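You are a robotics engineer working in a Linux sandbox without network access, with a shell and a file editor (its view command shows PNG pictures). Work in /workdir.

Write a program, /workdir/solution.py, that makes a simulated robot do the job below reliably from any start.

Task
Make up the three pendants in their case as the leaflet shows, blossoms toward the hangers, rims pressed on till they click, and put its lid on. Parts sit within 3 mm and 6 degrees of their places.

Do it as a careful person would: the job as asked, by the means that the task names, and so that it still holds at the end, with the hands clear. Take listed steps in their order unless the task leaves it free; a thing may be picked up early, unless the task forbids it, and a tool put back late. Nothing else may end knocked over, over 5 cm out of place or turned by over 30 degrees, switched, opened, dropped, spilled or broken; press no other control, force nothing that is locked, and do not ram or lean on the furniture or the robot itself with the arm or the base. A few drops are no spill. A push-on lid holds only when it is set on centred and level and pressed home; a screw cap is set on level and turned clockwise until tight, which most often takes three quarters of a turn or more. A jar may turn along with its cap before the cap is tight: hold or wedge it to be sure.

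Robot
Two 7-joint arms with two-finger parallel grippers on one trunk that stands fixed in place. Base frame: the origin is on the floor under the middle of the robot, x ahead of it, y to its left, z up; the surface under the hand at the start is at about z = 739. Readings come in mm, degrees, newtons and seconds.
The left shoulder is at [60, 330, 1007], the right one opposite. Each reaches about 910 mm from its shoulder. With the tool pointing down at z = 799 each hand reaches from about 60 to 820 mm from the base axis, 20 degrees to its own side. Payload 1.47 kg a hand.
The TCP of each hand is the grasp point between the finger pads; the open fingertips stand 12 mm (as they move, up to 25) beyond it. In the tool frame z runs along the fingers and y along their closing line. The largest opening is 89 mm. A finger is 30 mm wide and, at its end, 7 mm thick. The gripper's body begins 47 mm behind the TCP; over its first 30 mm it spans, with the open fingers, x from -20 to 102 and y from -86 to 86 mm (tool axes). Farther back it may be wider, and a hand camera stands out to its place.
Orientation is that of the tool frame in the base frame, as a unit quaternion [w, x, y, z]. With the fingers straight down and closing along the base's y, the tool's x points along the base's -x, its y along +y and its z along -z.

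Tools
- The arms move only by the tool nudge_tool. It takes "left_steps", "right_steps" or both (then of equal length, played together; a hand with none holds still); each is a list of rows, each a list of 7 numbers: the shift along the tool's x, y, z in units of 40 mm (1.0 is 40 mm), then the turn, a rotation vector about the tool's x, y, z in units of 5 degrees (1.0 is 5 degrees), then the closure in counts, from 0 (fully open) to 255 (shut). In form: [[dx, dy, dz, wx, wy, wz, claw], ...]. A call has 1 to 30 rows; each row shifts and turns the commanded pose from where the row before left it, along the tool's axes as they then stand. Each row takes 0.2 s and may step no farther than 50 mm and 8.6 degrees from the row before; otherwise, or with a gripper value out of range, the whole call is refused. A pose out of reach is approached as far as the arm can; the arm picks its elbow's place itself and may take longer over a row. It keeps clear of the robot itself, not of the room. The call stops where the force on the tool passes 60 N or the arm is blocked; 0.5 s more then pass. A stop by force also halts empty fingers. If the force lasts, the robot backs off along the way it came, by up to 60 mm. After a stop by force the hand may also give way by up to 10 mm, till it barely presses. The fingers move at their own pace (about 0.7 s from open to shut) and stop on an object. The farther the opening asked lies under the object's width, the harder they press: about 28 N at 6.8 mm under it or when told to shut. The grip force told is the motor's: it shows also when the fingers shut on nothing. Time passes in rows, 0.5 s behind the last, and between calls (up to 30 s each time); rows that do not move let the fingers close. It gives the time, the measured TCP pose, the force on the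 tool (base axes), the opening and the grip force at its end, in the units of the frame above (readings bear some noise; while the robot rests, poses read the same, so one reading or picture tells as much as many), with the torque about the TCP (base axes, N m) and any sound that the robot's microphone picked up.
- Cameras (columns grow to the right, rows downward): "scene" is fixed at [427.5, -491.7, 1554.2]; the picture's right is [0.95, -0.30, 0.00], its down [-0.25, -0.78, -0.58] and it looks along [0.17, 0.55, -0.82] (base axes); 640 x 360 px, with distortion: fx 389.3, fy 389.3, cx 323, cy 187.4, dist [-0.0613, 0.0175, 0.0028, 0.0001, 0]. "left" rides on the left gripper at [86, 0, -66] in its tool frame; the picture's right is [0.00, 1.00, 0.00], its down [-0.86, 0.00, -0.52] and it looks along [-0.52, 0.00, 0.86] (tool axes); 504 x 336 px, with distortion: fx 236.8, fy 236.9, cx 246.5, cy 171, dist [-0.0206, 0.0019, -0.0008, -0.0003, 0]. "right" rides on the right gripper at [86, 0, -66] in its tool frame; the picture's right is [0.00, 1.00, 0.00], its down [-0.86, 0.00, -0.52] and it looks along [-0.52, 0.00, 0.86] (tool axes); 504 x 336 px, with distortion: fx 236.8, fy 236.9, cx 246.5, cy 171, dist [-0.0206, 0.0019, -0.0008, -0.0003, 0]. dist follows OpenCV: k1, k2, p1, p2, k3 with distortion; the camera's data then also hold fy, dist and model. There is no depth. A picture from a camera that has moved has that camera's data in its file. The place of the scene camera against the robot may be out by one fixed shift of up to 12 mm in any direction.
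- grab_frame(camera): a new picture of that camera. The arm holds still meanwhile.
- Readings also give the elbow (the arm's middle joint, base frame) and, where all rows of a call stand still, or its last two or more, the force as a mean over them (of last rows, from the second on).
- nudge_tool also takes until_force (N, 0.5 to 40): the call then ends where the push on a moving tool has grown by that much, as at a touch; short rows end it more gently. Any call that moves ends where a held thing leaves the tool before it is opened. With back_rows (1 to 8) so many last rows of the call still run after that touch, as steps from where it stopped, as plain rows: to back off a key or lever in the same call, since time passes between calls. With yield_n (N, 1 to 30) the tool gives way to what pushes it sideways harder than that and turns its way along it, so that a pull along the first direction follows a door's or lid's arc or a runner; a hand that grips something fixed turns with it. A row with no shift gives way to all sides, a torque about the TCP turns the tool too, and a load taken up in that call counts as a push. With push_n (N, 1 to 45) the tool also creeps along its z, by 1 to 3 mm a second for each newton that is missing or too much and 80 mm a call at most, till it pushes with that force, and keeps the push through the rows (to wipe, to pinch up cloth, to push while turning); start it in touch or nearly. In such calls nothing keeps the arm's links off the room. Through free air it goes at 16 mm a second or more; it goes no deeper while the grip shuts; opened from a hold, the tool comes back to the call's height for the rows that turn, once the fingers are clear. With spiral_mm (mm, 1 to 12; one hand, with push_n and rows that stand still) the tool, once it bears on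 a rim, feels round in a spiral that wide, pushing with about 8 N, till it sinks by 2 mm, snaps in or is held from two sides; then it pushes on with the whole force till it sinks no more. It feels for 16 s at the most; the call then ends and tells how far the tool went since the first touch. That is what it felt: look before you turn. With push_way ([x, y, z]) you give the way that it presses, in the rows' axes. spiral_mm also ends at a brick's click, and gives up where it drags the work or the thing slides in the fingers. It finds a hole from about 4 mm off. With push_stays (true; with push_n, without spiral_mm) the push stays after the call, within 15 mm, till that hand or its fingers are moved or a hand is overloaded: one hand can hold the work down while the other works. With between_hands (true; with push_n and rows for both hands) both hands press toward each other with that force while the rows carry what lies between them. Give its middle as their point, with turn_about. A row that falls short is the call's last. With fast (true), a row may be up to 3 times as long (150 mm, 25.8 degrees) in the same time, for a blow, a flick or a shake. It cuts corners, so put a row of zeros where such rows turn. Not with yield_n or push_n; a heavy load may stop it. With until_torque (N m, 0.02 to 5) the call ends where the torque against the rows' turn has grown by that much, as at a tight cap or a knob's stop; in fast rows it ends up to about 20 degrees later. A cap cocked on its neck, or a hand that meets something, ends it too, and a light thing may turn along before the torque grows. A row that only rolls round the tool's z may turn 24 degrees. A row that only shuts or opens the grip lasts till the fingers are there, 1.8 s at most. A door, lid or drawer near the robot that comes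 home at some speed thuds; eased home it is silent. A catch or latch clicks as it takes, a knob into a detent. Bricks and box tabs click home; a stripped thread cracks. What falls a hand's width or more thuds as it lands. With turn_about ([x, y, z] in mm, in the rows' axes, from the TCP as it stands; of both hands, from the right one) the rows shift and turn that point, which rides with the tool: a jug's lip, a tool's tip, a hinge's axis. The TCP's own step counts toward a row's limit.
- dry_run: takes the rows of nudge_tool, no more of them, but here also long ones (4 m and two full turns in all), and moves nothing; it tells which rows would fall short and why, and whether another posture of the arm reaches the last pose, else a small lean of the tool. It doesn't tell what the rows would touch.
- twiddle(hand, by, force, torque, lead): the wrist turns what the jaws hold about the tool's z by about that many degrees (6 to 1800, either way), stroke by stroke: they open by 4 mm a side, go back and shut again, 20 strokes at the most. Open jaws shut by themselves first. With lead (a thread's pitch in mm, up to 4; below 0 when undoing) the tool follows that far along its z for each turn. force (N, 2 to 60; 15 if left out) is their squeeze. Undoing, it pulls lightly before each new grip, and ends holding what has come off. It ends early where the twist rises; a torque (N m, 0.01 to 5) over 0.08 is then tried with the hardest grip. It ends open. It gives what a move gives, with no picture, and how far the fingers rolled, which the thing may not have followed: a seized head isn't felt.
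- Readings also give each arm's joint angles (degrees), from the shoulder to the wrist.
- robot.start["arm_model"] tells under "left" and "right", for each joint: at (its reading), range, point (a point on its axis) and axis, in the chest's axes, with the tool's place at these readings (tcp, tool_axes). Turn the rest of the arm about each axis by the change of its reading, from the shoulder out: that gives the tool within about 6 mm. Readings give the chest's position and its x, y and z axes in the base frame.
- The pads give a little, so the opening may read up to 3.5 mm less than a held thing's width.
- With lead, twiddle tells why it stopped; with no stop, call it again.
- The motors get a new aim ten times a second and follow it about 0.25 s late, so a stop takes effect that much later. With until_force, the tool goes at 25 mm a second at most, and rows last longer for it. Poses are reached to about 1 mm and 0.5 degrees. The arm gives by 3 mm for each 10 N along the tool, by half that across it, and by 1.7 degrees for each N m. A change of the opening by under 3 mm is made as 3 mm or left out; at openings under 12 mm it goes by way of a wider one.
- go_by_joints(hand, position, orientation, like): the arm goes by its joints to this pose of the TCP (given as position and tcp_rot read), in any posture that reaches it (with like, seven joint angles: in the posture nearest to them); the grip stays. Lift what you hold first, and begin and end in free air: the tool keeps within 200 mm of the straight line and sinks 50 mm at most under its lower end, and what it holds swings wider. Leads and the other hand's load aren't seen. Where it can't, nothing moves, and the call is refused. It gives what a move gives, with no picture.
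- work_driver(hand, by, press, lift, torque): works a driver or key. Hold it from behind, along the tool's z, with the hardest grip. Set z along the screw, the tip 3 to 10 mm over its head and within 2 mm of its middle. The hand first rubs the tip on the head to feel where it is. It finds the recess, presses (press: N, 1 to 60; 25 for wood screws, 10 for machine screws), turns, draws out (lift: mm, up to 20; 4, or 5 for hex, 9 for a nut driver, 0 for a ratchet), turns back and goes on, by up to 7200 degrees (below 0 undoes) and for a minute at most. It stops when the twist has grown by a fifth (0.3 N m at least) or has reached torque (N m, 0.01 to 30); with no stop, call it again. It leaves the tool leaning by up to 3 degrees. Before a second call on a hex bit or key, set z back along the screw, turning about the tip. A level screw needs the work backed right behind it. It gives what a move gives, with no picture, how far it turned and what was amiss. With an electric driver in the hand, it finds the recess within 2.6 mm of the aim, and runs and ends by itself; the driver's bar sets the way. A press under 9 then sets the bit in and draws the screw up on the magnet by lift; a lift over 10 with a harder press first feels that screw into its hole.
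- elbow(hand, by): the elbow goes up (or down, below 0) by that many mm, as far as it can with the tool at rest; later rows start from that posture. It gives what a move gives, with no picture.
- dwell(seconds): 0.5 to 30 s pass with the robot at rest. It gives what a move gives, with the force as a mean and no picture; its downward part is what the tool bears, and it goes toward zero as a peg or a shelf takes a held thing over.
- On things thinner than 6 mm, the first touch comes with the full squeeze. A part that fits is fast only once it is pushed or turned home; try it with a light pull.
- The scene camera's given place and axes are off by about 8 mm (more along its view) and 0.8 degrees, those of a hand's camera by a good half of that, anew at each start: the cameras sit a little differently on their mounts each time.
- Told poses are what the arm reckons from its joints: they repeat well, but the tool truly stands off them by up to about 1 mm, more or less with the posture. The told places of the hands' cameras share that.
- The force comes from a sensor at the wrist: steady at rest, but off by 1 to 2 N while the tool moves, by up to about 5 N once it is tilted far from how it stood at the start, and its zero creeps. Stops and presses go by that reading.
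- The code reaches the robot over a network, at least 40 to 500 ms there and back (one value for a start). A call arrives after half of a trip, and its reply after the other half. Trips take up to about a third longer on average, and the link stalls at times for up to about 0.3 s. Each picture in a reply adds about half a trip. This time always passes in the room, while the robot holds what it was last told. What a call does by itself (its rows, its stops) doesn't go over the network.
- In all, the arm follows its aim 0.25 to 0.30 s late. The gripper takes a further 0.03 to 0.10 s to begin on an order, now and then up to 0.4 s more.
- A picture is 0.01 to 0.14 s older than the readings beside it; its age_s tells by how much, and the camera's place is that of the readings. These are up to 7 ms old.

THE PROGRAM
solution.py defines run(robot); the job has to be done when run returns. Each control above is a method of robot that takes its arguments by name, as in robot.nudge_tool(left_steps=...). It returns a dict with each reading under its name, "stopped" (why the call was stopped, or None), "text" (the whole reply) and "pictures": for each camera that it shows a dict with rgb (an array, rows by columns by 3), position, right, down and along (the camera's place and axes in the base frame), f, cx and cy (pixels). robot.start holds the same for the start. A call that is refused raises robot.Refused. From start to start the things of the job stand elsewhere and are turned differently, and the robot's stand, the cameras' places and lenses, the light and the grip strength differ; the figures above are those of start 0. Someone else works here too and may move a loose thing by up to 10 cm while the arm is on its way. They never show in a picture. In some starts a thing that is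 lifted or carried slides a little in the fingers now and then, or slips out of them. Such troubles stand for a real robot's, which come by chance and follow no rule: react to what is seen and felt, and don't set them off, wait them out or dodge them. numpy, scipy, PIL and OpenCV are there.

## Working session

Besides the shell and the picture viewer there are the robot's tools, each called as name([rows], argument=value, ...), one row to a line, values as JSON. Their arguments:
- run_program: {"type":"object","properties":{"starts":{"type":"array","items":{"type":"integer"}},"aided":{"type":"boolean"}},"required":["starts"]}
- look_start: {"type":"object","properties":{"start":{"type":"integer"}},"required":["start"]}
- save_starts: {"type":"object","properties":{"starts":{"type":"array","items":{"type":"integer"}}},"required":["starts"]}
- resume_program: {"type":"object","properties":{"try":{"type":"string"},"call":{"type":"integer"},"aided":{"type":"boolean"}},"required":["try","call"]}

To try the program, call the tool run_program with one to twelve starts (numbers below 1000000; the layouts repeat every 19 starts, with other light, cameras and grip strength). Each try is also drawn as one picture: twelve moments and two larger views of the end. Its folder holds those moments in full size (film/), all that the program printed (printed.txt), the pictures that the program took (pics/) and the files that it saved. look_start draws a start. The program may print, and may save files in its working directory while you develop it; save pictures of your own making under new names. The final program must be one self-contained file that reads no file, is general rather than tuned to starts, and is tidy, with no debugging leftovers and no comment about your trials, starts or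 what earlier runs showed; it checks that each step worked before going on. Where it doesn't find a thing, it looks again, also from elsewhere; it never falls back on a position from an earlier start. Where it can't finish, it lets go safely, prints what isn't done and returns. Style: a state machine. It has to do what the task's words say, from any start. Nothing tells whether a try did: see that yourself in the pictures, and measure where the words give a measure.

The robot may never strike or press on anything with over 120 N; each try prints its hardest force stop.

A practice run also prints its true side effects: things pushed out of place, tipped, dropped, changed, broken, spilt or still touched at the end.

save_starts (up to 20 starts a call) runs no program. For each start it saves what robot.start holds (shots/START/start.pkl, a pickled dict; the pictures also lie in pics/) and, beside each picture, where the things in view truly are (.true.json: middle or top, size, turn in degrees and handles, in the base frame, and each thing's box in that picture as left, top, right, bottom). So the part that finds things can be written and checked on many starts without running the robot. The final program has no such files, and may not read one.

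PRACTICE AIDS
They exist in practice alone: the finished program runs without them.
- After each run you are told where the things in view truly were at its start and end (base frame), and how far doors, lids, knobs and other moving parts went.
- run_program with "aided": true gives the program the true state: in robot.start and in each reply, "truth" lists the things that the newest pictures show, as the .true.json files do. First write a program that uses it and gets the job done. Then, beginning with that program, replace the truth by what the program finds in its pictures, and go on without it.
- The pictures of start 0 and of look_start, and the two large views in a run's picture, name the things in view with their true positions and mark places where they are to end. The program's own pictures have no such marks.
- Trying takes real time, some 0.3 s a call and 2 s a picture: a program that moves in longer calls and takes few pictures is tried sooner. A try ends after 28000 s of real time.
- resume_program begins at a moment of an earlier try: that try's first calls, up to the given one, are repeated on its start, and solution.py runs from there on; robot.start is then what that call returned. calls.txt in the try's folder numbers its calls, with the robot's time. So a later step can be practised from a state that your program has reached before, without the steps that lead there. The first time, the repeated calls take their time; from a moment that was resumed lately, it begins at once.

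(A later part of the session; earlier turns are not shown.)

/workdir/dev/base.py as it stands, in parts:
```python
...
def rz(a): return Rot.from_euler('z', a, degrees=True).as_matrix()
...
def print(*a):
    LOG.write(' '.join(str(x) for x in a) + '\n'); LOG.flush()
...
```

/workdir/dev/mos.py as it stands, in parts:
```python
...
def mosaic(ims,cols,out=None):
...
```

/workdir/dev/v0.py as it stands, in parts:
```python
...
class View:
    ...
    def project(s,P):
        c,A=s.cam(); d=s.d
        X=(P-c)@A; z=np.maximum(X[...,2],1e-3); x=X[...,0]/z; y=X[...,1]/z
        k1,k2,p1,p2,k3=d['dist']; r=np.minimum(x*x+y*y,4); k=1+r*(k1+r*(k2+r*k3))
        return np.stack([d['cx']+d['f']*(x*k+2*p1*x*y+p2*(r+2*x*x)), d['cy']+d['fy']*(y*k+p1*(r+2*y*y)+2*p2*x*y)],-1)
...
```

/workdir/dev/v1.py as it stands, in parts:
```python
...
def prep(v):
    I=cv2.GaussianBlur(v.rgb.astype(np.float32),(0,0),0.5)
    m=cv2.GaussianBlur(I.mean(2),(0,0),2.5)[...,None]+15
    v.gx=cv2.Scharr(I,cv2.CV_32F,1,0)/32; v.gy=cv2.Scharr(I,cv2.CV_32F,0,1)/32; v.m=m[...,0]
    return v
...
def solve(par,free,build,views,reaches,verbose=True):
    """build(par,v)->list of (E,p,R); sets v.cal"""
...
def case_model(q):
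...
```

run_program(starts=[0,4,5,14], aided=true)

```text
start 0: the program ran to its end; ended at 232 s after 138 calls; force stops 0; side effects: none; picture: runs/006_start0/film.png
truly, at the start (base frame, mm): pendant case middle [591.0, 15.0, 751.0], turned -89.0 degrees; oval brass setting middle [484.0, 48.0, 743.0], turned -98.0 degrees; oval picture glass middle [553.0, -183.0, 744.0], turned -114.0 degrees; round brass setting middle [456.0, -110.0, 743.0], turned 94.0 degrees; round picture glass middle [439.0, 236.0, 744.0], turned -178.0 degrees; square brass setting middle [634.0, 245.0, 743.0], turned -83.0 degrees; square picture glass middle [495.0, 261.0, 744.0], turned -100.0 degrees; glazed case lid middle [710.0, 13.0, 762.0], turned -84.0 degrees; oval bronze rim middle [728.0, -224.0, 743.0], turned 156.0 degrees; round bronze rim middle [486.0, -266.0, 743.0], turned -9.0 degrees; square bronze rim middle [699.0, 164.0, 743.0], turned -107.0 degrees; red tape gun middle [582.0, 516.0, 768.0], turned 9.0 degrees
truly, at the end (base frame, mm): pendant case middle [583.0, -45.0, 751.0], turned -89.0 degrees; oval brass setting middle [484.0, 48.0, 743.0], turned -98.0 degrees; oval picture glass middle [553.0, -183.0, 744.0], turned -114.0 degrees; round brass setting middle [456.0, -110.0, 743.0], turned 94.0 degrees; round picture glass middle [439.0, 236.0, 744.0], turned -178.0 degrees; square brass setting middle [634.0, 245.0, 743.0], turned -83.0 degrees; square picture glass middle [495.0, 261.0, 744.0], turned -100.0 degrees; glazed case lid middle [710.0, 13.0, 762.0], turned -84.0 degrees; oval bronze rim middle [728.0, -224.0, 743.0], turned 156.0 degrees; round bronze rim middle [486.0, -266.0, 743.0], turned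 -9.0 degrees; square bronze rim middle [699.0, 164.0, 743.0], turned -107.0 degrees; purple painted pane middle [580.0, -404.0, 786.0], turned -86.0 degrees; blue painted pane middle [619.0, -401.0, 786.0], turned -86.0 degrees; red tape gun middle [582.0, 516.0, 768.0], turned 9.0 degrees; red painted pane middle [658.0, -399.0, 786.0], turned -86.0 degrees; pane rack middle [639.0, -400.0, 751.0], turned -86.0 degrees
truly, parts that move: brown carton right bottom flap turns from 90 (shut) to 0 (open) degrees: -0 at the start, -0 to -0 on the way, -0 at the end; brown carton back bottom flap turns from 90 (shut) to 0 (open) degrees: 0 at the start, 0 to 0 on the way, 0 at the end; brown carton right wall turns from 90 (shut) to 0 (open) degrees: 2 at the start, 2 to 2 on the way, 2 at the end; brown carton back wall turns from 90 (shut) to 0 (open) degrees: 178 at the start, 178 to 178 on the way, 178 at the end

start 4: the program ran to its end; ended at 175 s after 138 calls; force stops 0; side effects: none; picture: runs/006_start4/film.png
truly, at the start (base frame, mm): pendant case middle [595.0, -38.0, 751.0], turned -93.0 degrees; oval brass setting middle [610.0, 281.0, 743.0], turned -100.0 degrees; oval picture glass middle [473.0, -207.0, 744.0], turned 83.0 degrees; round brass setting middle [391.0, -303.0, 743.0], turned 93.0 degrees; round picture glass middle [665.0, 162.0, 744.0], turned -19.0 degrees; square brass setting middle [497.0, 77.0, 743.0], turned 74.0 degrees; square picture glass middle [558.0, 168.0, 744.0], turned -31.0 degrees; glazed case lid middle [733.0, -104.0, 762.0], turned -79.0 degrees; oval bronze rim middle [479.0, -283.0, 743.0], turned -173.0 degrees; round bronze rim middle [661.0, -318.0, 743.0], turned -35.0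 degrees; square bronze rim middle [790.0, 237.0, 743.0], turned 23.0 degrees; purple painted pane middle [524.0, -466.0, 789.0], turned -95.0 degrees; blue painted pane middle [565.0, -470.0, 789.0], turned -95.0 degrees; red painted pane middle [606.0, -473.0, 789.0], turned -95.0 degrees; yellow painted pane middle [647.0, -477.0, 789.0], turned -95.0 degrees; pane rack middle [585.0, -471.0, 752.0], turned -95.0 degrees
truly, at the end (base frame, mm): pendant case middle [595.0, -38.0, 751.0], turned -93.0 degrees; oval brass setting middle [610.0, 281.0, 743.0], turned -100.0 degrees; oval picture glass middle [473.0, -207.0, 744.0], turned 83.0 degrees; round brass setting middle [391.0, -303.0, 743.0], turned 93.0 degrees; round picture glass middle [665.0, 162.0, 744.0], turned -19.0 degrees; square brass setting middle [497.0, 77.0, 743.0], turned 74.0 degrees; square picture glass middle [558.0, 168.0, 744.0], turned -31.0 degrees; glazed case lid middle [733.0, -104.0, 762.0], turned -79.0 degrees; oval bronze rim middle [479.0, -283.0, 743.0], turned -173.0 degrees; round bronze rim middle [661.0, -318.0, 743.0], turned -35.0 degrees; square bronze rim middle [790.0, 237.0, 743.0], turned 23.0 degrees; purple painted pane middle [524.0, -466.0, 789.0], turned -95.0 degrees; blue painted pane middle [565.0, -470.0, 789.0], turned -95.0 degrees; red painted pane middle [606.0, -473.0, 789.0], turned -95.0 degrees; pane rack middle [585.0, -471.0, 752.0], turned -95.0 degrees; yellow painted pane middle [647.0, -477.0, 789.0], turned -95.0 degrees
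truly, parts that move: brown carton right wall turns from 90 (shut) to 0 (open) degrees: 2 at the start, 2 to 2 on the way, 2 at the end

start 5: the program ran to its end; ended at 196 s after 138 calls; force stops 0; side effects: none; picture: runs/006_start5/film.png
truly, at the start (base frame, mm): pendant case middle [625.0, 47.0, 748.0], turned -91.0 degrees; oval brass setting middle [837.0, 302.0, 739.0], turned 36.0 degrees; oval picture glass middle [511.0, 35.0, 741.0], turned -82.0 degrees; round brass setting middle [401.0, -80.0, 739.0], turned -62.0 degrees; round picture glass middle [519.0, 118.0, 741.0], turned 10.0 degrees; square brass setting middle [670.0, 390.0, 739.0], turned -26.0 degrees; square picture glass middle [486.0, 232.0, 741.0], turned -130.0 degrees; glazed case lid middle [770.0, -5.0, 759.0], turned -95.0 degrees; oval bronze rim middle [704.0, -234.0, 740.0], turned -139.0 degrees; round bronze rim middle [492.0, -98.0, 740.0], turned 77.0 degrees; square bronze rim middle [732.0, 205.0, 740.0], turned 53.0 degrees; blue painted pane middle [587.0, -347.0, 786.0], turned -97.0 degrees; purple painted pane middle [545.0, -342.0, 786.0], turned -97.0 degrees; red painted pane middle [628.0, -352.0, 786.0], turned -97.0 degrees; yellow painted pane middle [670.0, -357.0, 786.0], turned -97.0 degrees; pane rack middle [607.0, -350.0, 748.0], turned -97.0 degrees
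truly, at the end (base frame, mm): pendant case middle [625.0, 47.0, 748.0], turned -91.0 degrees; oval brass setting middle [837.0, 302.0, 739.0], turned 36.0 degrees; oval picture glass middle [468.0, 77.0, 741.0], turned -82.0 degrees; round brass setting middle [401.0, -80.0, 739.0], turned -62.0 degrees; round picture glass middle [519.0, 118.0, 741.0], turned 10.0 degrees; square brass setting middle [670.0, 390.0, 739.0], turned -26.0 degrees; square picture glass middle [486.0, 232.0, 741.0], turned -130.0 degrees; glazed case lid middle [770.0, -5.0, 759.0], turned -95.0 degrees; oval bronze rim middle [704.0, -234.0, 740.0], turned -139.0 degrees; round bronze rim middle [492.0, -98.0, 740.0], turned 77.0 degrees; square bronze rim middle [732.0, 205.0, 740.0], turned 53.0 degrees; purple painted pane middle [545.0, -342.0, 786.0], turned -97.0 degrees; blue painted pane middle [587.0, -347.0, 786.0], turned -97.0 degrees; red painted pane middle [628.0, -352.0, 786.0], turned -97.0 degrees; pane rack middle [607.0, -350.0, 748.0], turned -97.0 degrees; lantern base middle [593.0, -514.0, 796.0], turned -97.0 degrees
truly, parts that move: brown carton right wall turns from 90 (shut) to 0 (open) degrees: 2 at the start, 2 to 2 on the way, 2 at the end

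start 14: the program ran to its end; ended at 180 s after 138 calls; force stops 0; side effects: none; picture: runs/006_start14/film.png
truly, at the start (base frame, mm): pendant case middle [592.0, -27.0, 751.0], turned -94.0 degrees; oval brass setting middle [467.0, -7.0, 742.0], turned 132.0 degrees; oval picture glass middle [420.0, -178.0, 744.0], turned 70.0 degrees; round brass setting middle [468.0, -88.0, 742.0], turned -107.0 degrees; round picture glass middle [849.0, 178.0, 744.0], turned -5.0 degrees; square brass setting middle [690.0, 227.0, 742.0], turned 132.0 degrees; square picture glass middle [494.0, 71.0, 744.0], turned 164.0 degrees; glazed case lid middle [753.0, -18.0, 763.0], turned -76.0 degrees; oval bronze rim middle [705.0, -188.0, 743.0], turned -134.0 degrees; round bronze rim middle [628.0, -322.0, 743.0], turned 109.0 degrees; square bronze rim middle [422.0, 180.0, 743.0], turned 176.0 degrees; purple painted pane middle [543.0, -455.0, 788.0], turned -96.0 degrees; blue painted pane middle [583.0, -459.0, 788.0], turned -96.0 degrees; red painted pane middle [624.0, -464.0, 788.0], turned -96.0 degrees; pane rack middle [604.0, -462.0, 751.0], turned -96.0 degrees; yellow painted pane middle [664.0, -468.0, 788.0], turned -96.0 degrees
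truly, at the end (base frame, mm): pendant case middle [592.0, -27.0, 751.0], turned -94.0 degrees; oval brass setting middle [467.0, -7.0, 742.0], turned 132.0 degrees; oval picture glass middle [420.0, -178.0, 744.0], turned 70.0 degrees; round brass setting middle [468.0, -88.0, 742.0], turned -107.0 degrees; round picture glass middle [849.0, 178.0, 744.0], turned -5.0 degrees; square brass setting middle [690.0, 227.0, 742.0], turned 132.0 degrees; square picture glass middle [494.0, 71.0, 744.0], turned 164.0 degrees; glazed case lid middle [753.0, -18.0, 763.0], turned -76.0 degrees; oval bronze rim middle [705.0, -188.0, 743.0], turned -134.0 degrees; round bronze rim middle [628.0, -322.0, 743.0], turned 109.0 degrees; square bronze rim middle [422.0, 180.0, 743.0], turned 176.0 degrees; purple painted pane middle [543.0, -455.0, 788.0], turned -96.0 degrees; blue painted pane middle [583.0, -459.0, 788.0], turned -96.0 degrees; red painted pane middle [624.0, -464.0, 788.0], turned -96.0 degrees; pane rack middle [604.0, -462.0, 751.0], turned -96.0 degrees; yellow painted pane middle [664.0, -468.0, 788.0], turned -96.0 degrees
truly, parts that move: brown carton right bottom flap turns from 90 (shut) to 0 (open) degrees: -0 at the start, -0 to -0 on the way, -0 at the end
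```

```bash
cd /workdir; ls runs; python3 - <<'E'
import glob,re,numpy as np
for f in sorted(glob.glob('runs/*/log.txt'))[2:]:
    for l in open(f):
        m=re.search(r'err \[(.*?)\]',l)
        if m and np.abs(np.array(m.group(1).split(),float)).max()>2.2: print(f,l[:130].strip())
E
```

```text
002_start1
003_start0
004_start0
005_start0
006_start0
006_start14
006_start4
006_start5
runs/006_start0/log.txt left go [498.8  45.7 864. ] err [-0.63  0.35 -3.  ] [-0.99 -0.96  0.14] None 75.8 []
runs/006_start0/log.txt left go [498.8  45.7 804. ] err [-0.13 -1.15 -2.9 ] [-0.99 -0.96  0.14] None 77.5 []
runs/006_start0/log.txt left go [487.5  62.6 804. ] err [ 0.37 -1.18 -3.  ] [-1.3  -1.31  0.14] None 81.6 []
runs/006_start0/log.txt left go [487.9  61.4 864. ] err [-1.4  0.6 -3.5] [-1.19 -1.08  0.14] None 83.8 []
runs/006_start0/log.txt left go [453.7 238.9 864. ] err [-1.12  0.22 -7.1 ] [-1.13 -1.38 -0.05] None 86.9 []
runs/006_start0/log.txt left go [453.7 238.9 804. ] err [ 0.28 -1.38 -7.5 ] [-1.13 -1.38 -0.05] None 88.6 []
runs/006_start0/log.txt left go [437.4 250.9 804. ] err [ 0.29 -1.02 -7.8 ] [-1.41 -1.05  0.09] None 92.7 []
runs/006_start0/log.txt left go [437.7 249.9 864. ] err [-0.9 -0.5 -8. ] [-1.4  -1.21 -0.07] None 95.0 []
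runs/006_start0/log.txt left go [648.4 249.3 864. ] err [-1.28 -0.08 -4.2 ] [-1.21 -1.22 -0.01] None 98.2 []
runs/006_start0/log.txt left go [648.4 249.3 804. ] err [ 0.02 -1.18 -4.2 ] [-1.21 -1.22 -0.01] None 100.1 []
runs/006_start0/log.txt left go [631.  259.7 804. ] err [ 0.11 -0.79 -4.9 ] [-1.19 -1.1   0.03] None 104.1 []
runs/006_start0/log.txt left go [631.1 258.9 864. ] err [-0.5 -0.3 -5.1] [-1.19 -1.1   0.03] None 106.3 []
runs/006_start0/log.txt left go [509.4 265.1 864. ] err [-0.42 -0.63 -7.3 ] [-0.99 -1.18  0.34] None 109.8 []
runs/006_start0/log.txt left go [509.4 265.1 804. ] err [ 0.48 -1.63 -7.2 ] [-0.99 -1.18  0.34] None 111.5 []
runs/006_start0/log.txt left go [492.1 275.7 804. ] err [ 0.86 -1.83 -7.8 ] [-1.43 -1.2   0.14] None 115.6 []
runs/006_start0/log.txt left go [493.  273.9 864. ] err [-0.8 -0.6 -7.2] [-1.43 -1.2   0.05] None 118.0 []
runs/006_start0/log.txt left go [330. 400. 980.] err [ -3.2   1.3 -13.5] [-1.   -1.03  0.28] None 143.8 []
runs/006_start14/log.txt left go [574.3  -2.8 828. ] err [ 1.39 -3.93 -1.7 ] [-7.71 -6.55 -0.12] None 51.5 []
runs/006_start14/log.txt left go [6.041e+02 4.000e-01 8.680e+02] err [-3.84  2.06  0.4 ] [-7.67 -6.51 -0.01] None 54.4 []
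runs/006_start14/log.txt left go [600.3   2.5 863. ] err [-3.   1.3 -0.1] [-7.61 -6.61 -0.  ] None 55.8 []
runs/006_start14/log.txt left go [738.3 203.7 863. ] err [ -2.15   0.27 -11.  ] [-8.   -6.51  0.  ] None 58.4 []
runs/006_start14/log.txt left go [738.3 203.7 803. ] err [ 4.75 -7.53 -9.9 ] [-7.42 -6.58  0.  ] None 59.8 []
runs/006_start14/log.txt left go [739.3 209.1 803. ] err [  4.78  -7.46 -10.4 ] [-7.35 -6.75  0.21] None 61.7 []
runs/006_start14/log.txt left go [744.1 201.6 863. ] err [-2.8  0.1 -9.6] [-7.45 -6.78  0.06] None 63.3 []
runs/006_start14/log.txt left go [704.4 231.1 863. ] err [ -2.24   0.34 -18.5 ] [-7.87 -6.76  0.33] None 64.9 []
runs/006_start14/log.txt left go [678.6  24.4 863. ] err [-8.12  0.73 -0.8 ] [ 0.23 -0.01  2.99] None 84.3 []
runs/006_start14/log.txt left go [678.6  24.4 833. ] err [-7.92  2.93 -1.  ] [0.24 0.1  3.23] None 85.5 []
runs/006_start14/log.txt left go [681.1  29.4 833. ] err [-7.89  1.99 -0.5 ] [0.2  0.16 3.26] None 87.5 []
runs/006_start14/log.txt left go [673.2  31.4 863. ] err [-8.2  1.9 -0.8] [0.2  0.16 3.15] None 88.8 []
runs/006_start14/log.txt left go [437.  180.7 863. ] err [-16.09 -11.85   0.2 ] [ 0.12 -0.11  3.24] None 91.2 []
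runs/006_start4/log.txt left go [547.3 -80.7 829. ] err [ 1.42 11.49 -0.7 ] [ 0.23 -0.02  0.12] None 43.3 []
runs/006_start4/log.txt left go [604.9 -39.7 824. ] err [ 1.04 11.15 -0.2 ] [-0.11  0.2  -0.5 ] None 45.5 []
runs/006_start4/log.txt left go [621.2 -36.  839. ] err [ 1.19 10.78  0.6 ] [ 0.01  0.11 -0.12] None 47.7 []
runs/006_start4/log.txt left go [611.3 -26.4 829. ] err [10.21  1.69  9.2 ] [  0.    0.  -43.5] None 48.9 []
runs/006_start4/log.txt left go [598.3 -18.3 829. ] err [23.19 -6.52  9.6 ] [  0.    0.  -88.5] None 50.1 []
runs/006_start4/log.txt left go [583.4 -21.7 829. ] err [38.11 -3.09  9.5 ] [  -0.    -0.  -133.5] None 51.3 []
runs/006_start4/log.txt left go [577.6 -13.6 829. ] err [ 43.91 -11.23   9.5 ] [ -21.63   13.13 -131.84] None 52.4 []
runs/006_start4/log.txt left go [607.5 -10.7 869. ] err [ 14.05 -14.09 -30.5 ] [ 10.3  -18.79 -72.71] None 53.6 []
runs/006_start4/log.txt left go [621.5 -24.8 864. ] err [-0.9 -0.4 -8.4] [ 0.01  0.11 -0.  ] None 54.8 []
runs/006_start4/log.txt left go [624.1 286.1 864. ] err [-0.8  -0.31 -7.9 ] [-0.21 -0.15 -0.21] None 57.3 []
runs/006_start4/log.txt left go [624.1 286.1 804. ] err [-0.7  -0.51 -8.3 ] [-0.21 -0.15 -0.21] None 58.8 []
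runs/006_start4/log.txt left go [606.1 295.5 804. ] err [15.16 -7.8  -8.1 ] [  0.12  -0.25 -72.14] None 60.4 []
runs/006_start4/log.txt left go [663.8 177.  804. ] err [ 14.37 -12.75  -0.6 ] [-2.700e-01  8.000e-02 -8.115e+01] None 66.9 []
runs/006_start4/log.txt left go [678.2 164.2 864. ] err [  0.    0.  -29.9] [-0.1  -0.13  0.  ] None 68.2 []
runs/006_start4/log.txt left go [499.6  91.8 804. ] err [  9.48 -11.67   0.  ] [  0.19   0.16 -67.87] None 73.5 []
runs/006_start4/log.txt left go [557.5 183.  804. ] err [ 12.72 -10.89   0.  ] [ -0.17  -0.18 -69.38] None 80.1 []
runs/006_start4/log.txt left go [642.2 -40.3 864. ] err [-4.82  6.99 -0.2 ] [0.24 0.09 1.22] None 83.6 []
runs/006_start4/log.txt left go [642.2 -40.3 834. ] err [-5.12  7.39 -1.  ] [0.24 0.09 1.22] None 85.0 []
runs/006_start4/log.txt left go [645.1 -35.7 834. ] err [-7.92  2.99 -0.8 ] [  0.21   0.15 -28.09] None 86.2 []
runs/006_start4/log.txt left go [637.2 -32.7 864. ] err [-5.7  6.7 -0.6] [  0.21   0.15 -28.09] None 87.8 []
runs/006_start4/log.txt left go [745.  247.5 864. ] err [ -32.95 -202.88   -0.9 ] [  0.03  -0.23 -25.26] None 89.1 []
runs/006_start4/log.txt left go [745.7 253.4 804. ] err [-0.53 -4.36 -0.3 ] [ -0.08   0.22 -29.53] None 92.5 []
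runs/006_start4/log.txt left go [745.2 249.  889. ] err [ -1.1  -1.8 -61.7] [  0.04  -0.11 -30.  ] None 93.8 []
runs/006_start5/log.txt right go [415.7 -77.1 860. ] err [ -1.31  -0.33 -11.6 ] [ 2.73 -2.03 -0.22] None 158.0 []
runs/006_start5/log.txt right go [415.7 -77.1 800. ] err [  1.29   2.17 -11.4 ] [ 2.73 -2.03 -0.34] None 159.5 []
runs/006_start5/log.txt right go [405.2 -94.4 800. ] err [  1.2   2.4 -13.2] [ 2.82 -1.97  0.01] None 163.1 []
runs/006_start5/log.txt right go [406.4 -92.  860. ] err [ -1.   -0.6 -12.9] [ 2.82 -1.97  0.01] None 164.9 []
runs/006_start5/log.txt right go [ 718.4 -238.3  860. ] err [-1.58 -1.13 -8.7 ] [ 2.95 -2.05  0.07] None 175.2 []
runs/006_start5/log.txt right go [ 718.4 -238.3  800. ] err [ 0.22  1.87 -8.2 ] [ 2.95 -2.05  0.07] None 176.8 []
runs/006_start5/log.txt right go [ 701.  -248.7  800. ] err [ 1.1  2.5 -9.3] [ 2.72 -2.07 -0.01] None 180.3 []
runs/006_start5/log.txt right go [ 702.1 -246.2  860. ] err [-1.4 -0.8 -9.6] [ 2.72 -2.07  0.08] None 182.1 []
runs/006_start5/log.txt right go [507.  -97.2 860. ] err [-1.18 -0.25 -9.5 ] [ 2.7  -2.1  -0.03] None 186.0 []
runs/006_start5/log.txt right go [507.  -97.2 800. ] err [ 0.92  3.25 -9.6 ] [ 2.7  -2.1  -0.14] None 187.6 []
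runs/006_start5/log.txt right go [ 494.1 -112.8  800. ] err [  1.55   2.55 -10.4 ] [ 2.76 -2.24 -0.12] None 191.1 []
runs/006_start5/log.txt right go [ 495.7 -110.3  885. ] err [ -2.2  -1.2 -10.3] [ 2.92 -2.23 -0.12] None 192.9 []
runs/006_start5/log.txt right go [ 330. -400.  980.] err [ -6.2  -4.5 -31.2] [ 2.93 -2.13 -0.06] None 195.6 []
```

```bash
cd /workdir; sed -n 15,30p runs/006_start4/log.txt | cut -c1-110; echo; sed -n 17,36p runs/006_start14/log.txt | cut -c1-110; python3 -c "
import pickle
for s in range(19):
    d=pickle.load(open(f'shots/{s}/start.pkl','rb')); print(s,d['left_joint angles'],d['right_joint angles'])
" | head -8
```

```text
right go [ 345. -100.  910.] err [-0.4  0.3  0.1] [ 0.11 -0.11  0.11] None 33.3 []
right go [ 330. -400.  980.] err [-0.2  0.2  0.5] [ 0.18 -0.18 -0.17] None 36.2 []
left go [565.4 -33.  889. ] err [-1.01 -0.26 -0.6 ] [-0.21  0.25 -0.12] None 39.7 []
[-98.9, -65.0, 99.2, 79.2, 63.9, 86.5, 175.2]
left go [563.8  17.9 829. ] err [-0.92  0.07 -0.1 ] [ 0.    0.   -0.12] None 41.5 []
[-96.3, -67.4, 101.0, 91.7, 67.3, 79.2, 166.8]
left go [547.3 -80.7 829. ] err [ 1.42 11.49 -0.7 ] [ 0.23 -0.02  0.12] None 43.3 []
[-96.3, -89.5, 80.1, 78.6, 91.2, 99.8, 175.8]
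left go [604.9 -39.7 824. ] err [ 1.04 11.15 -0.2 ] [-0.11  0.2  -0.5 ] None 45.5 []
[-85.6, -97.1, 83.0, 99.3, 102.2, 73.9, 165.5]
left go [621.2 -36.  839. ] err [ 1.19 10.78  0.6 ] [ 0.01  0.11 -0.12] None 47.7 []
[-110.9, -84.9, 84.1, 65.3, 87.8, 97.6, 173.7]
left go [611.3 -26.4 829. ] err [10.21  1.69  9.2 ] [  0.    0.  -43.5] None 48.9 []
[-110.6, -85.0, 84.1, 65.8, 87.8, 97.4, 175.2]
left go [598.3 -18.3 829. ] err [23.19 -6.52  9.6 ] [  0.    0.  -88.5] None 50.1 []
[-110.6, -85.0, 84.1, 65.8, 87.8, 97.4, 175.2]

left go [562.4 -22.4 888. ] err [-0.66 -0.62  0.6 ] [-0.02 -0.23  0.15] None 35.9 []
[172.7, -49.7, -117.1, 84.1, -45.2, 73.6, -128.7]
left go [560.2  28.6 828. ] err [-0.78 -0.97 -0.1 ] [-0.02 -0.23  0.15] None 37.4 []
[164.5, -49.5, -119.1, 96.2, -47.8, 63.9, -129.1]
left go [544.8 -70.2 828. ] err [-0.57 -0.46  0.2 ] [0.   0.   0.03] None 39.2 []
[175.4, -68.1, -105.0, 80.5, -65.6, 79.9, -117.9]
left go [601.9 -28.5 823. ] err [-0.68 -0.26  0.5 ] [0.09 0.21 0.07] None 41.1 []
[163.4, -61.4, -109.4, 99.6, -88.8, 59.8, -104.5]
left go [625.5 -29.3 838. ] err [-1.09 -0.37  0.1 ] [-0.2  -1.13  0.03] None 43.1 []
[175.5, -77.8, -95.2, 66.0, -77.6, 89.6, -127.9]
left go [608.2 -15.2 828. ] err [-1.25 -0.39 -0.8 ] [-0.3  -1.3  -0.25] None 45.4 []
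[169.8, -75.9, -97.2, 75.6, -75.6, 85.9, -80.0]
left go [595.1  -7.2 828. ] err [-1.68 -0.36 -1.5 ] [-0.01 -1.22 -0.06] None 47.7 []
[166.8, -73.9, -98.2, 80.8, -73.9, 84.2, -33.1]
left go [580.2 -10.8 828. ] err [-1.31 -0.65 -2.  ] [-0.11 -1.23  0.12] None 50.0 []
[166.2, -70.7, -100.9, 84.3, -70.5, 81.1, 13.5]
left go [574.3  -2.8 828. ] err [ 1.39 -3.93 -1.7 ] [-7.71 -6.55 -0.12] None 51.5 []
[175.3, -77.1, -95.5, 69.8, -74.9, 99.3, 10.6]
left go [6.041e+02 4.000e-01 8.680e+02] err [-3.84  2.06  0.4 ] [-7.67 -6.51 -0.01] None 54.4 []
[150.3, -90.6, -81.4, 91.1, -76.3, 76.8, -54.7]
0 [88.6, -41.7, -64.3, 125.2, -37.6, 78.6, -140.0] [57.2, -21.1, -18.9, 117.1, -6.7, 83.0, -139.6]
1 [57.2, -26.4, -20.2, 120.7, -8.9, 84.4, -140.1] [66.4, -15.7, -37.4, 122.1, -10.1, 70.8, -146.6]
2 [25.0, -1.0, 7.8, 111.2, 0.2, 69.8, -147.3] [70.5, -48.1, -51.8, 129.1, -35.9, 86.2, -147.2]
3 [95.5, -38.0, -53.8, 115.9, -29.8, 89.1, -131.1] [53.3, -17.5, -14.7, 114.8, -4.5, 82.1, -140.2]
4 [-36.4, -15.3, -5.7, 115.0, -1.5, 80.2, 138.4] [100.1, -27.3, -74.2, 114.7, -27.3, 75.0, -144.7]
5 [60.6, -31.1, -33.5, 121.2, -16.6, 85.7, -147.6] [-47.8, 30.5, 72.2, 95.9, -29.9, 76.0, -150.5]
6 [89.0, -40.8, -65.3, 125.6, -37.4, 77.2, -140.1] [65.8, -20.1, -36.6, 119.0, -12.2, 77.7, -146.4]
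7 [50.2, -14.2, -23.7, 123.5, -6.0, 69.7, -150.6] [66.2, -11.9, -36.1, 118.6, -7.4, 71.2, -146.9]
```

```bash
cd /workdir/dev; cat > f2.py <<'E'
from v1 import *
def tr(s,n):
    for t in s['truth']:
        if t['name']==n: return t
def load(st): return pickle.load(open(f'../runs/006_start{st}/shots.pkl','rb'))
if __name__=='__main__':
  for st,n in ((0,'pendant case'),(5,'oval picture glass')):
    last=None
    for k,s in enumerate(load(st)):
        t=tr(s,n)
        if t and t['centre']!=last: print(st,k,s['tag'],s['hand'],s['p'],t['centre']); last=t['centre']
  base=dict(oa=21.4,ob=27.1,ra=24.2,sa=22.4,sr=9,zf=19,pitch=66.3,py=-5.6,fa=101,fb=37.3,fe=0.4,pa=108.9,pb=45.4,zp=12.4,pe=0)
  cal=['c%d'%i for i in range(6)]
  dims=['oa','ob','ra','sa','zf','pitch','py','fa','fb','pa','pb','zp']
  def build(q,v):
    v.cal=np.array([q['c%d'%i] for i in range(6)])
    return [(case_model(q),np.array([q['x'],q['y'],q['z']]),rz(q['yaw']))]
  out={}
  for st in (0,4,5,14):
    S=load(st)
    for h in ('left','right'):
        C=[s for s in S if s['tag']=='cal' and s['hand']==h]; t=tr(C[-1],'pendant case')
        V=[prep(View(s)) for s in C if tr(s,'pendant case') and tr(s,'pendant case')['centre']==t['centre']]
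        if len(V)<6: continue
        q={k:x*t['size'][0]/218 for k,x in base.items()}
        q.update(x=t['centre'][0],y=t['centre'][1],z=t['foot_top_z'][0],yaw=t['yaw'],**{c:0 for c in cal})
        solve(q,cal[:3]+['x','y'],build,V,[8,6,4],False)
        solve(q,cal+['x','y','z','yaw']+dims,build,V,[3,2,1.5,1])
        print(st,h,t['centre'],t['size'],t['yaw'],t['foot_top_z'],' '.join('%s=%.2f'%(k,q[k]) for k in ['x','y','z','yaw']+cal+['pitch']))
        print('    ',' '.join('%s=%.2f'%(k,q[k]*67/q['pitch']) for k in dims))
        out[st,h]=q
  pickle.dump(out,open('cal0.pkl','wb'))
E
time python3 f2.py
```

```text
0 0 survey left [345.1 299.6 910.3] [591.0, 15.0, 751.0]
0 15 cal left [600.5  14.3 822.8] [583.0, -45.0, 751.0]
5 0 survey left [344.8 299.8 910. ] [511.0, 35.0, 741.0]
5 24 oval picture glass left [525.   32.9 799.9] [468.0, 77.0, 741.0]
med res [0.15 0.17 0.19 0.12 0.12 0.14 0.25]
0 left [583.0, -45.0, 751.0] [218.0, 92.0, 25.0] -89.0 [739.0, 764.0] x=583.26 y=-45.96 z=737.58 yaw=-89.36 c0=0.13 c1=2.05 c2=-11.98 c3=-0.15 c4=0.23 c5=0.39 pitch=66.93
     oa=21.62 ob=27.30 ra=24.53 sa=22.60 zf=21.80 pitch=67.00 py=-5.72 fa=101.95 fb=37.99 pa=109.41 pb=45.52 zp=15.48
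med res [0.15 0.11 0.17 0.17 0.16 0.12 0.07 0.1  0.11 0.14]
0 right [583.0, -45.0, 751.0] [218.0, 92.0, 25.0] -89.0 [739.0, 764.0] x=582.93 y=-45.15 z=741.48 yaw=-89.53 c0=1.70 c1=-1.89 c2=-6.99 c3=0.04 c4=0.17 c5=-0.25 pitch=66.52
     oa=21.65 ob=27.36 ra=24.50 sa=22.64 zf=18.39 pitch=67.00 py=-5.71 fa=101.95 fb=37.77 pa=109.92 pb=45.77 zp=11.51
med res [0.15 0.11 0.07 0.12 0.07 0.08 0.06 0.06 0.06 0.06]
4 left [595.0, -38.0, 751.0] [216.0, 91.0, 25.0] -93.0 [739.0, 764.0] x=596.46 y=-38.56 z=738.11 yaw=-93.45 c0=2.77 c1=-1.35 c2=-9.39 c3=-0.23 c4=0.50 c5=-0.27 pitch=65.63
     oa=21.70 ob=27.46 ra=24.60 sa=22.70 zf=22.47 pitch=67.00 py=-5.96 fa=102.05 fb=37.65 pa=109.74 pb=45.34 zp=15.78
med res [0.1  0.15 0.09 0.2  0.13 0.08 0.16 0.12 0.09 0.09]
4 right [595.0, -38.0, 751.0] [216.0, 91.0, 25.0] -93.0 [739.0, 764.0] x=595.85 y=-37.06 z=741.27 yaw=-93.24 c0=2.84 c1=0.99 c2=-1.88 c3=0.37 c4=-0.15 c5=-0.03 pitch=65.85
     oa=21.72 ob=27.49 ra=24.56 sa=22.68 zf=18.98 pitch=67.00 py=-5.75 fa=102.28 fb=37.81 pa=109.79 pb=45.63 zp=12.25
med res [0.07 0.13 0.09 0.12 0.19 0.1  0.26 0.09 0.3  0.11]
5 left [625.0, 47.0, 748.0] [223.0, 94.0, 26.0] -91.0 [735.0, 761.0] x=625.55 y=47.52 z=737.26 yaw=-90.80 c0=1.25 c1=-1.00 c2=-3.66 c3=0.18 c4=-0.42 c5=0.28 pitch=67.83
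     oa=21.68 ob=27.43 ra=24.51 sa=22.58 zf=18.93 pitch=67.00 py=-5.74 fa=102.27 fb=37.96 pa=109.85 pb=45.75 zp=12.16
med res [0.16 0.07 0.1  0.13 0.1  0.25 0.21 0.13 0.26 0.08]
5 right [625.0, 47.0, 748.0] [223.0, 94.0, 26.0] -91.0 [735.0, 761.0] x=624.83 y=47.91 z=737.66 yaw=-90.79 c0=-2.19 c1=5.43 c2=0.96 c3=-0.09 c4=-0.55 c5=0.13 pitch=67.70
     oa=21.81 ob=27.45 ra=24.56 sa=22.68 zf=18.43 pitch=67.00 py=-5.71 fa=102.03 fb=37.96 pa=109.83 pb=45.69 zp=11.70
med res [0.09 0.06 0.12 0.24 0.1  0.1  0.18 0.09 0.16 0.08]
14 left [592.0, -27.0, 751.0] [229.0, 96.0, 26.0] -94.0 [738.0, 765.0] x=592.72 y=-26.68 z=737.40 yaw=-93.81 c0=0.46 c1=4.58 c2=1.95 c3=0.41 c4=-0.27 c5=0.19 pitch=69.65
     oa=21.78 ob=27.48 ra=24.59 sa=22.65 zf=21.97 pitch=67.00 py=-5.75 fa=102.12 fb=38.04 pa=109.82 pb=45.69 zp=15.21
med res [0.09 0.07 0.1  0.26 0.08 0.08 0.18 0.24 0.22 0.12]
14 right [592.0, -27.0, 751.0] [229.0, 96.0, 26.0] -94.0 [738.0, 765.0] x=591.95 y=-27.12 z=740.97 yaw=-93.80 c0=2.50 c1=-2.34 c2=4.94 c3=0.39 c4=0.64 c5=-0.40 pitch=69.64
     oa=21.70 ob=27.39 ra=24.57 sa=22.67 zf=18.71 pitch=67.00 py=-5.63 fa=102.01 fb=37.82 pa=109.66 pb=45.55 zp=12.15
real	0m56.350s
user	1m15.106s
sys	0m0.300s
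```

```bash
cd /workdir/dev; cat > f3.py <<'E'
from f2 import *
Q=pickle.load(open('cal0.pkl','rb'))
ims=[]
for kind in ('setting','glass','rim'):
  for st in (0,4,5,14):
    seen=set()
    for s in load(st)[::-1]:
        if kind in s['tag'] and s['tag'] not in seen:
            seen.add(s['tag'])
            t=tr(s,s['tag']); v=View(s,np.array([Q[st,s['hand']]['c%d'%i] for i in range(6)]))
            if t is None: ims.append(np.zeros((300,300,3),np.uint8)); continue
            u=v.project(np.array(t['centre']))
            im=cv2.getRectSubPix(s['rgb'],(100,100),tuple(map(float,u)))
            ims.append(cv2.resize(im[...,::-1],None,fx=3,fy=3,interpolation=cv2.INTER_CUBIC))
mosaic(ims[:12]+ims[12:36:2],6,'../view/a.png')
E
python3 f3.py
```

```text
(no output)
```

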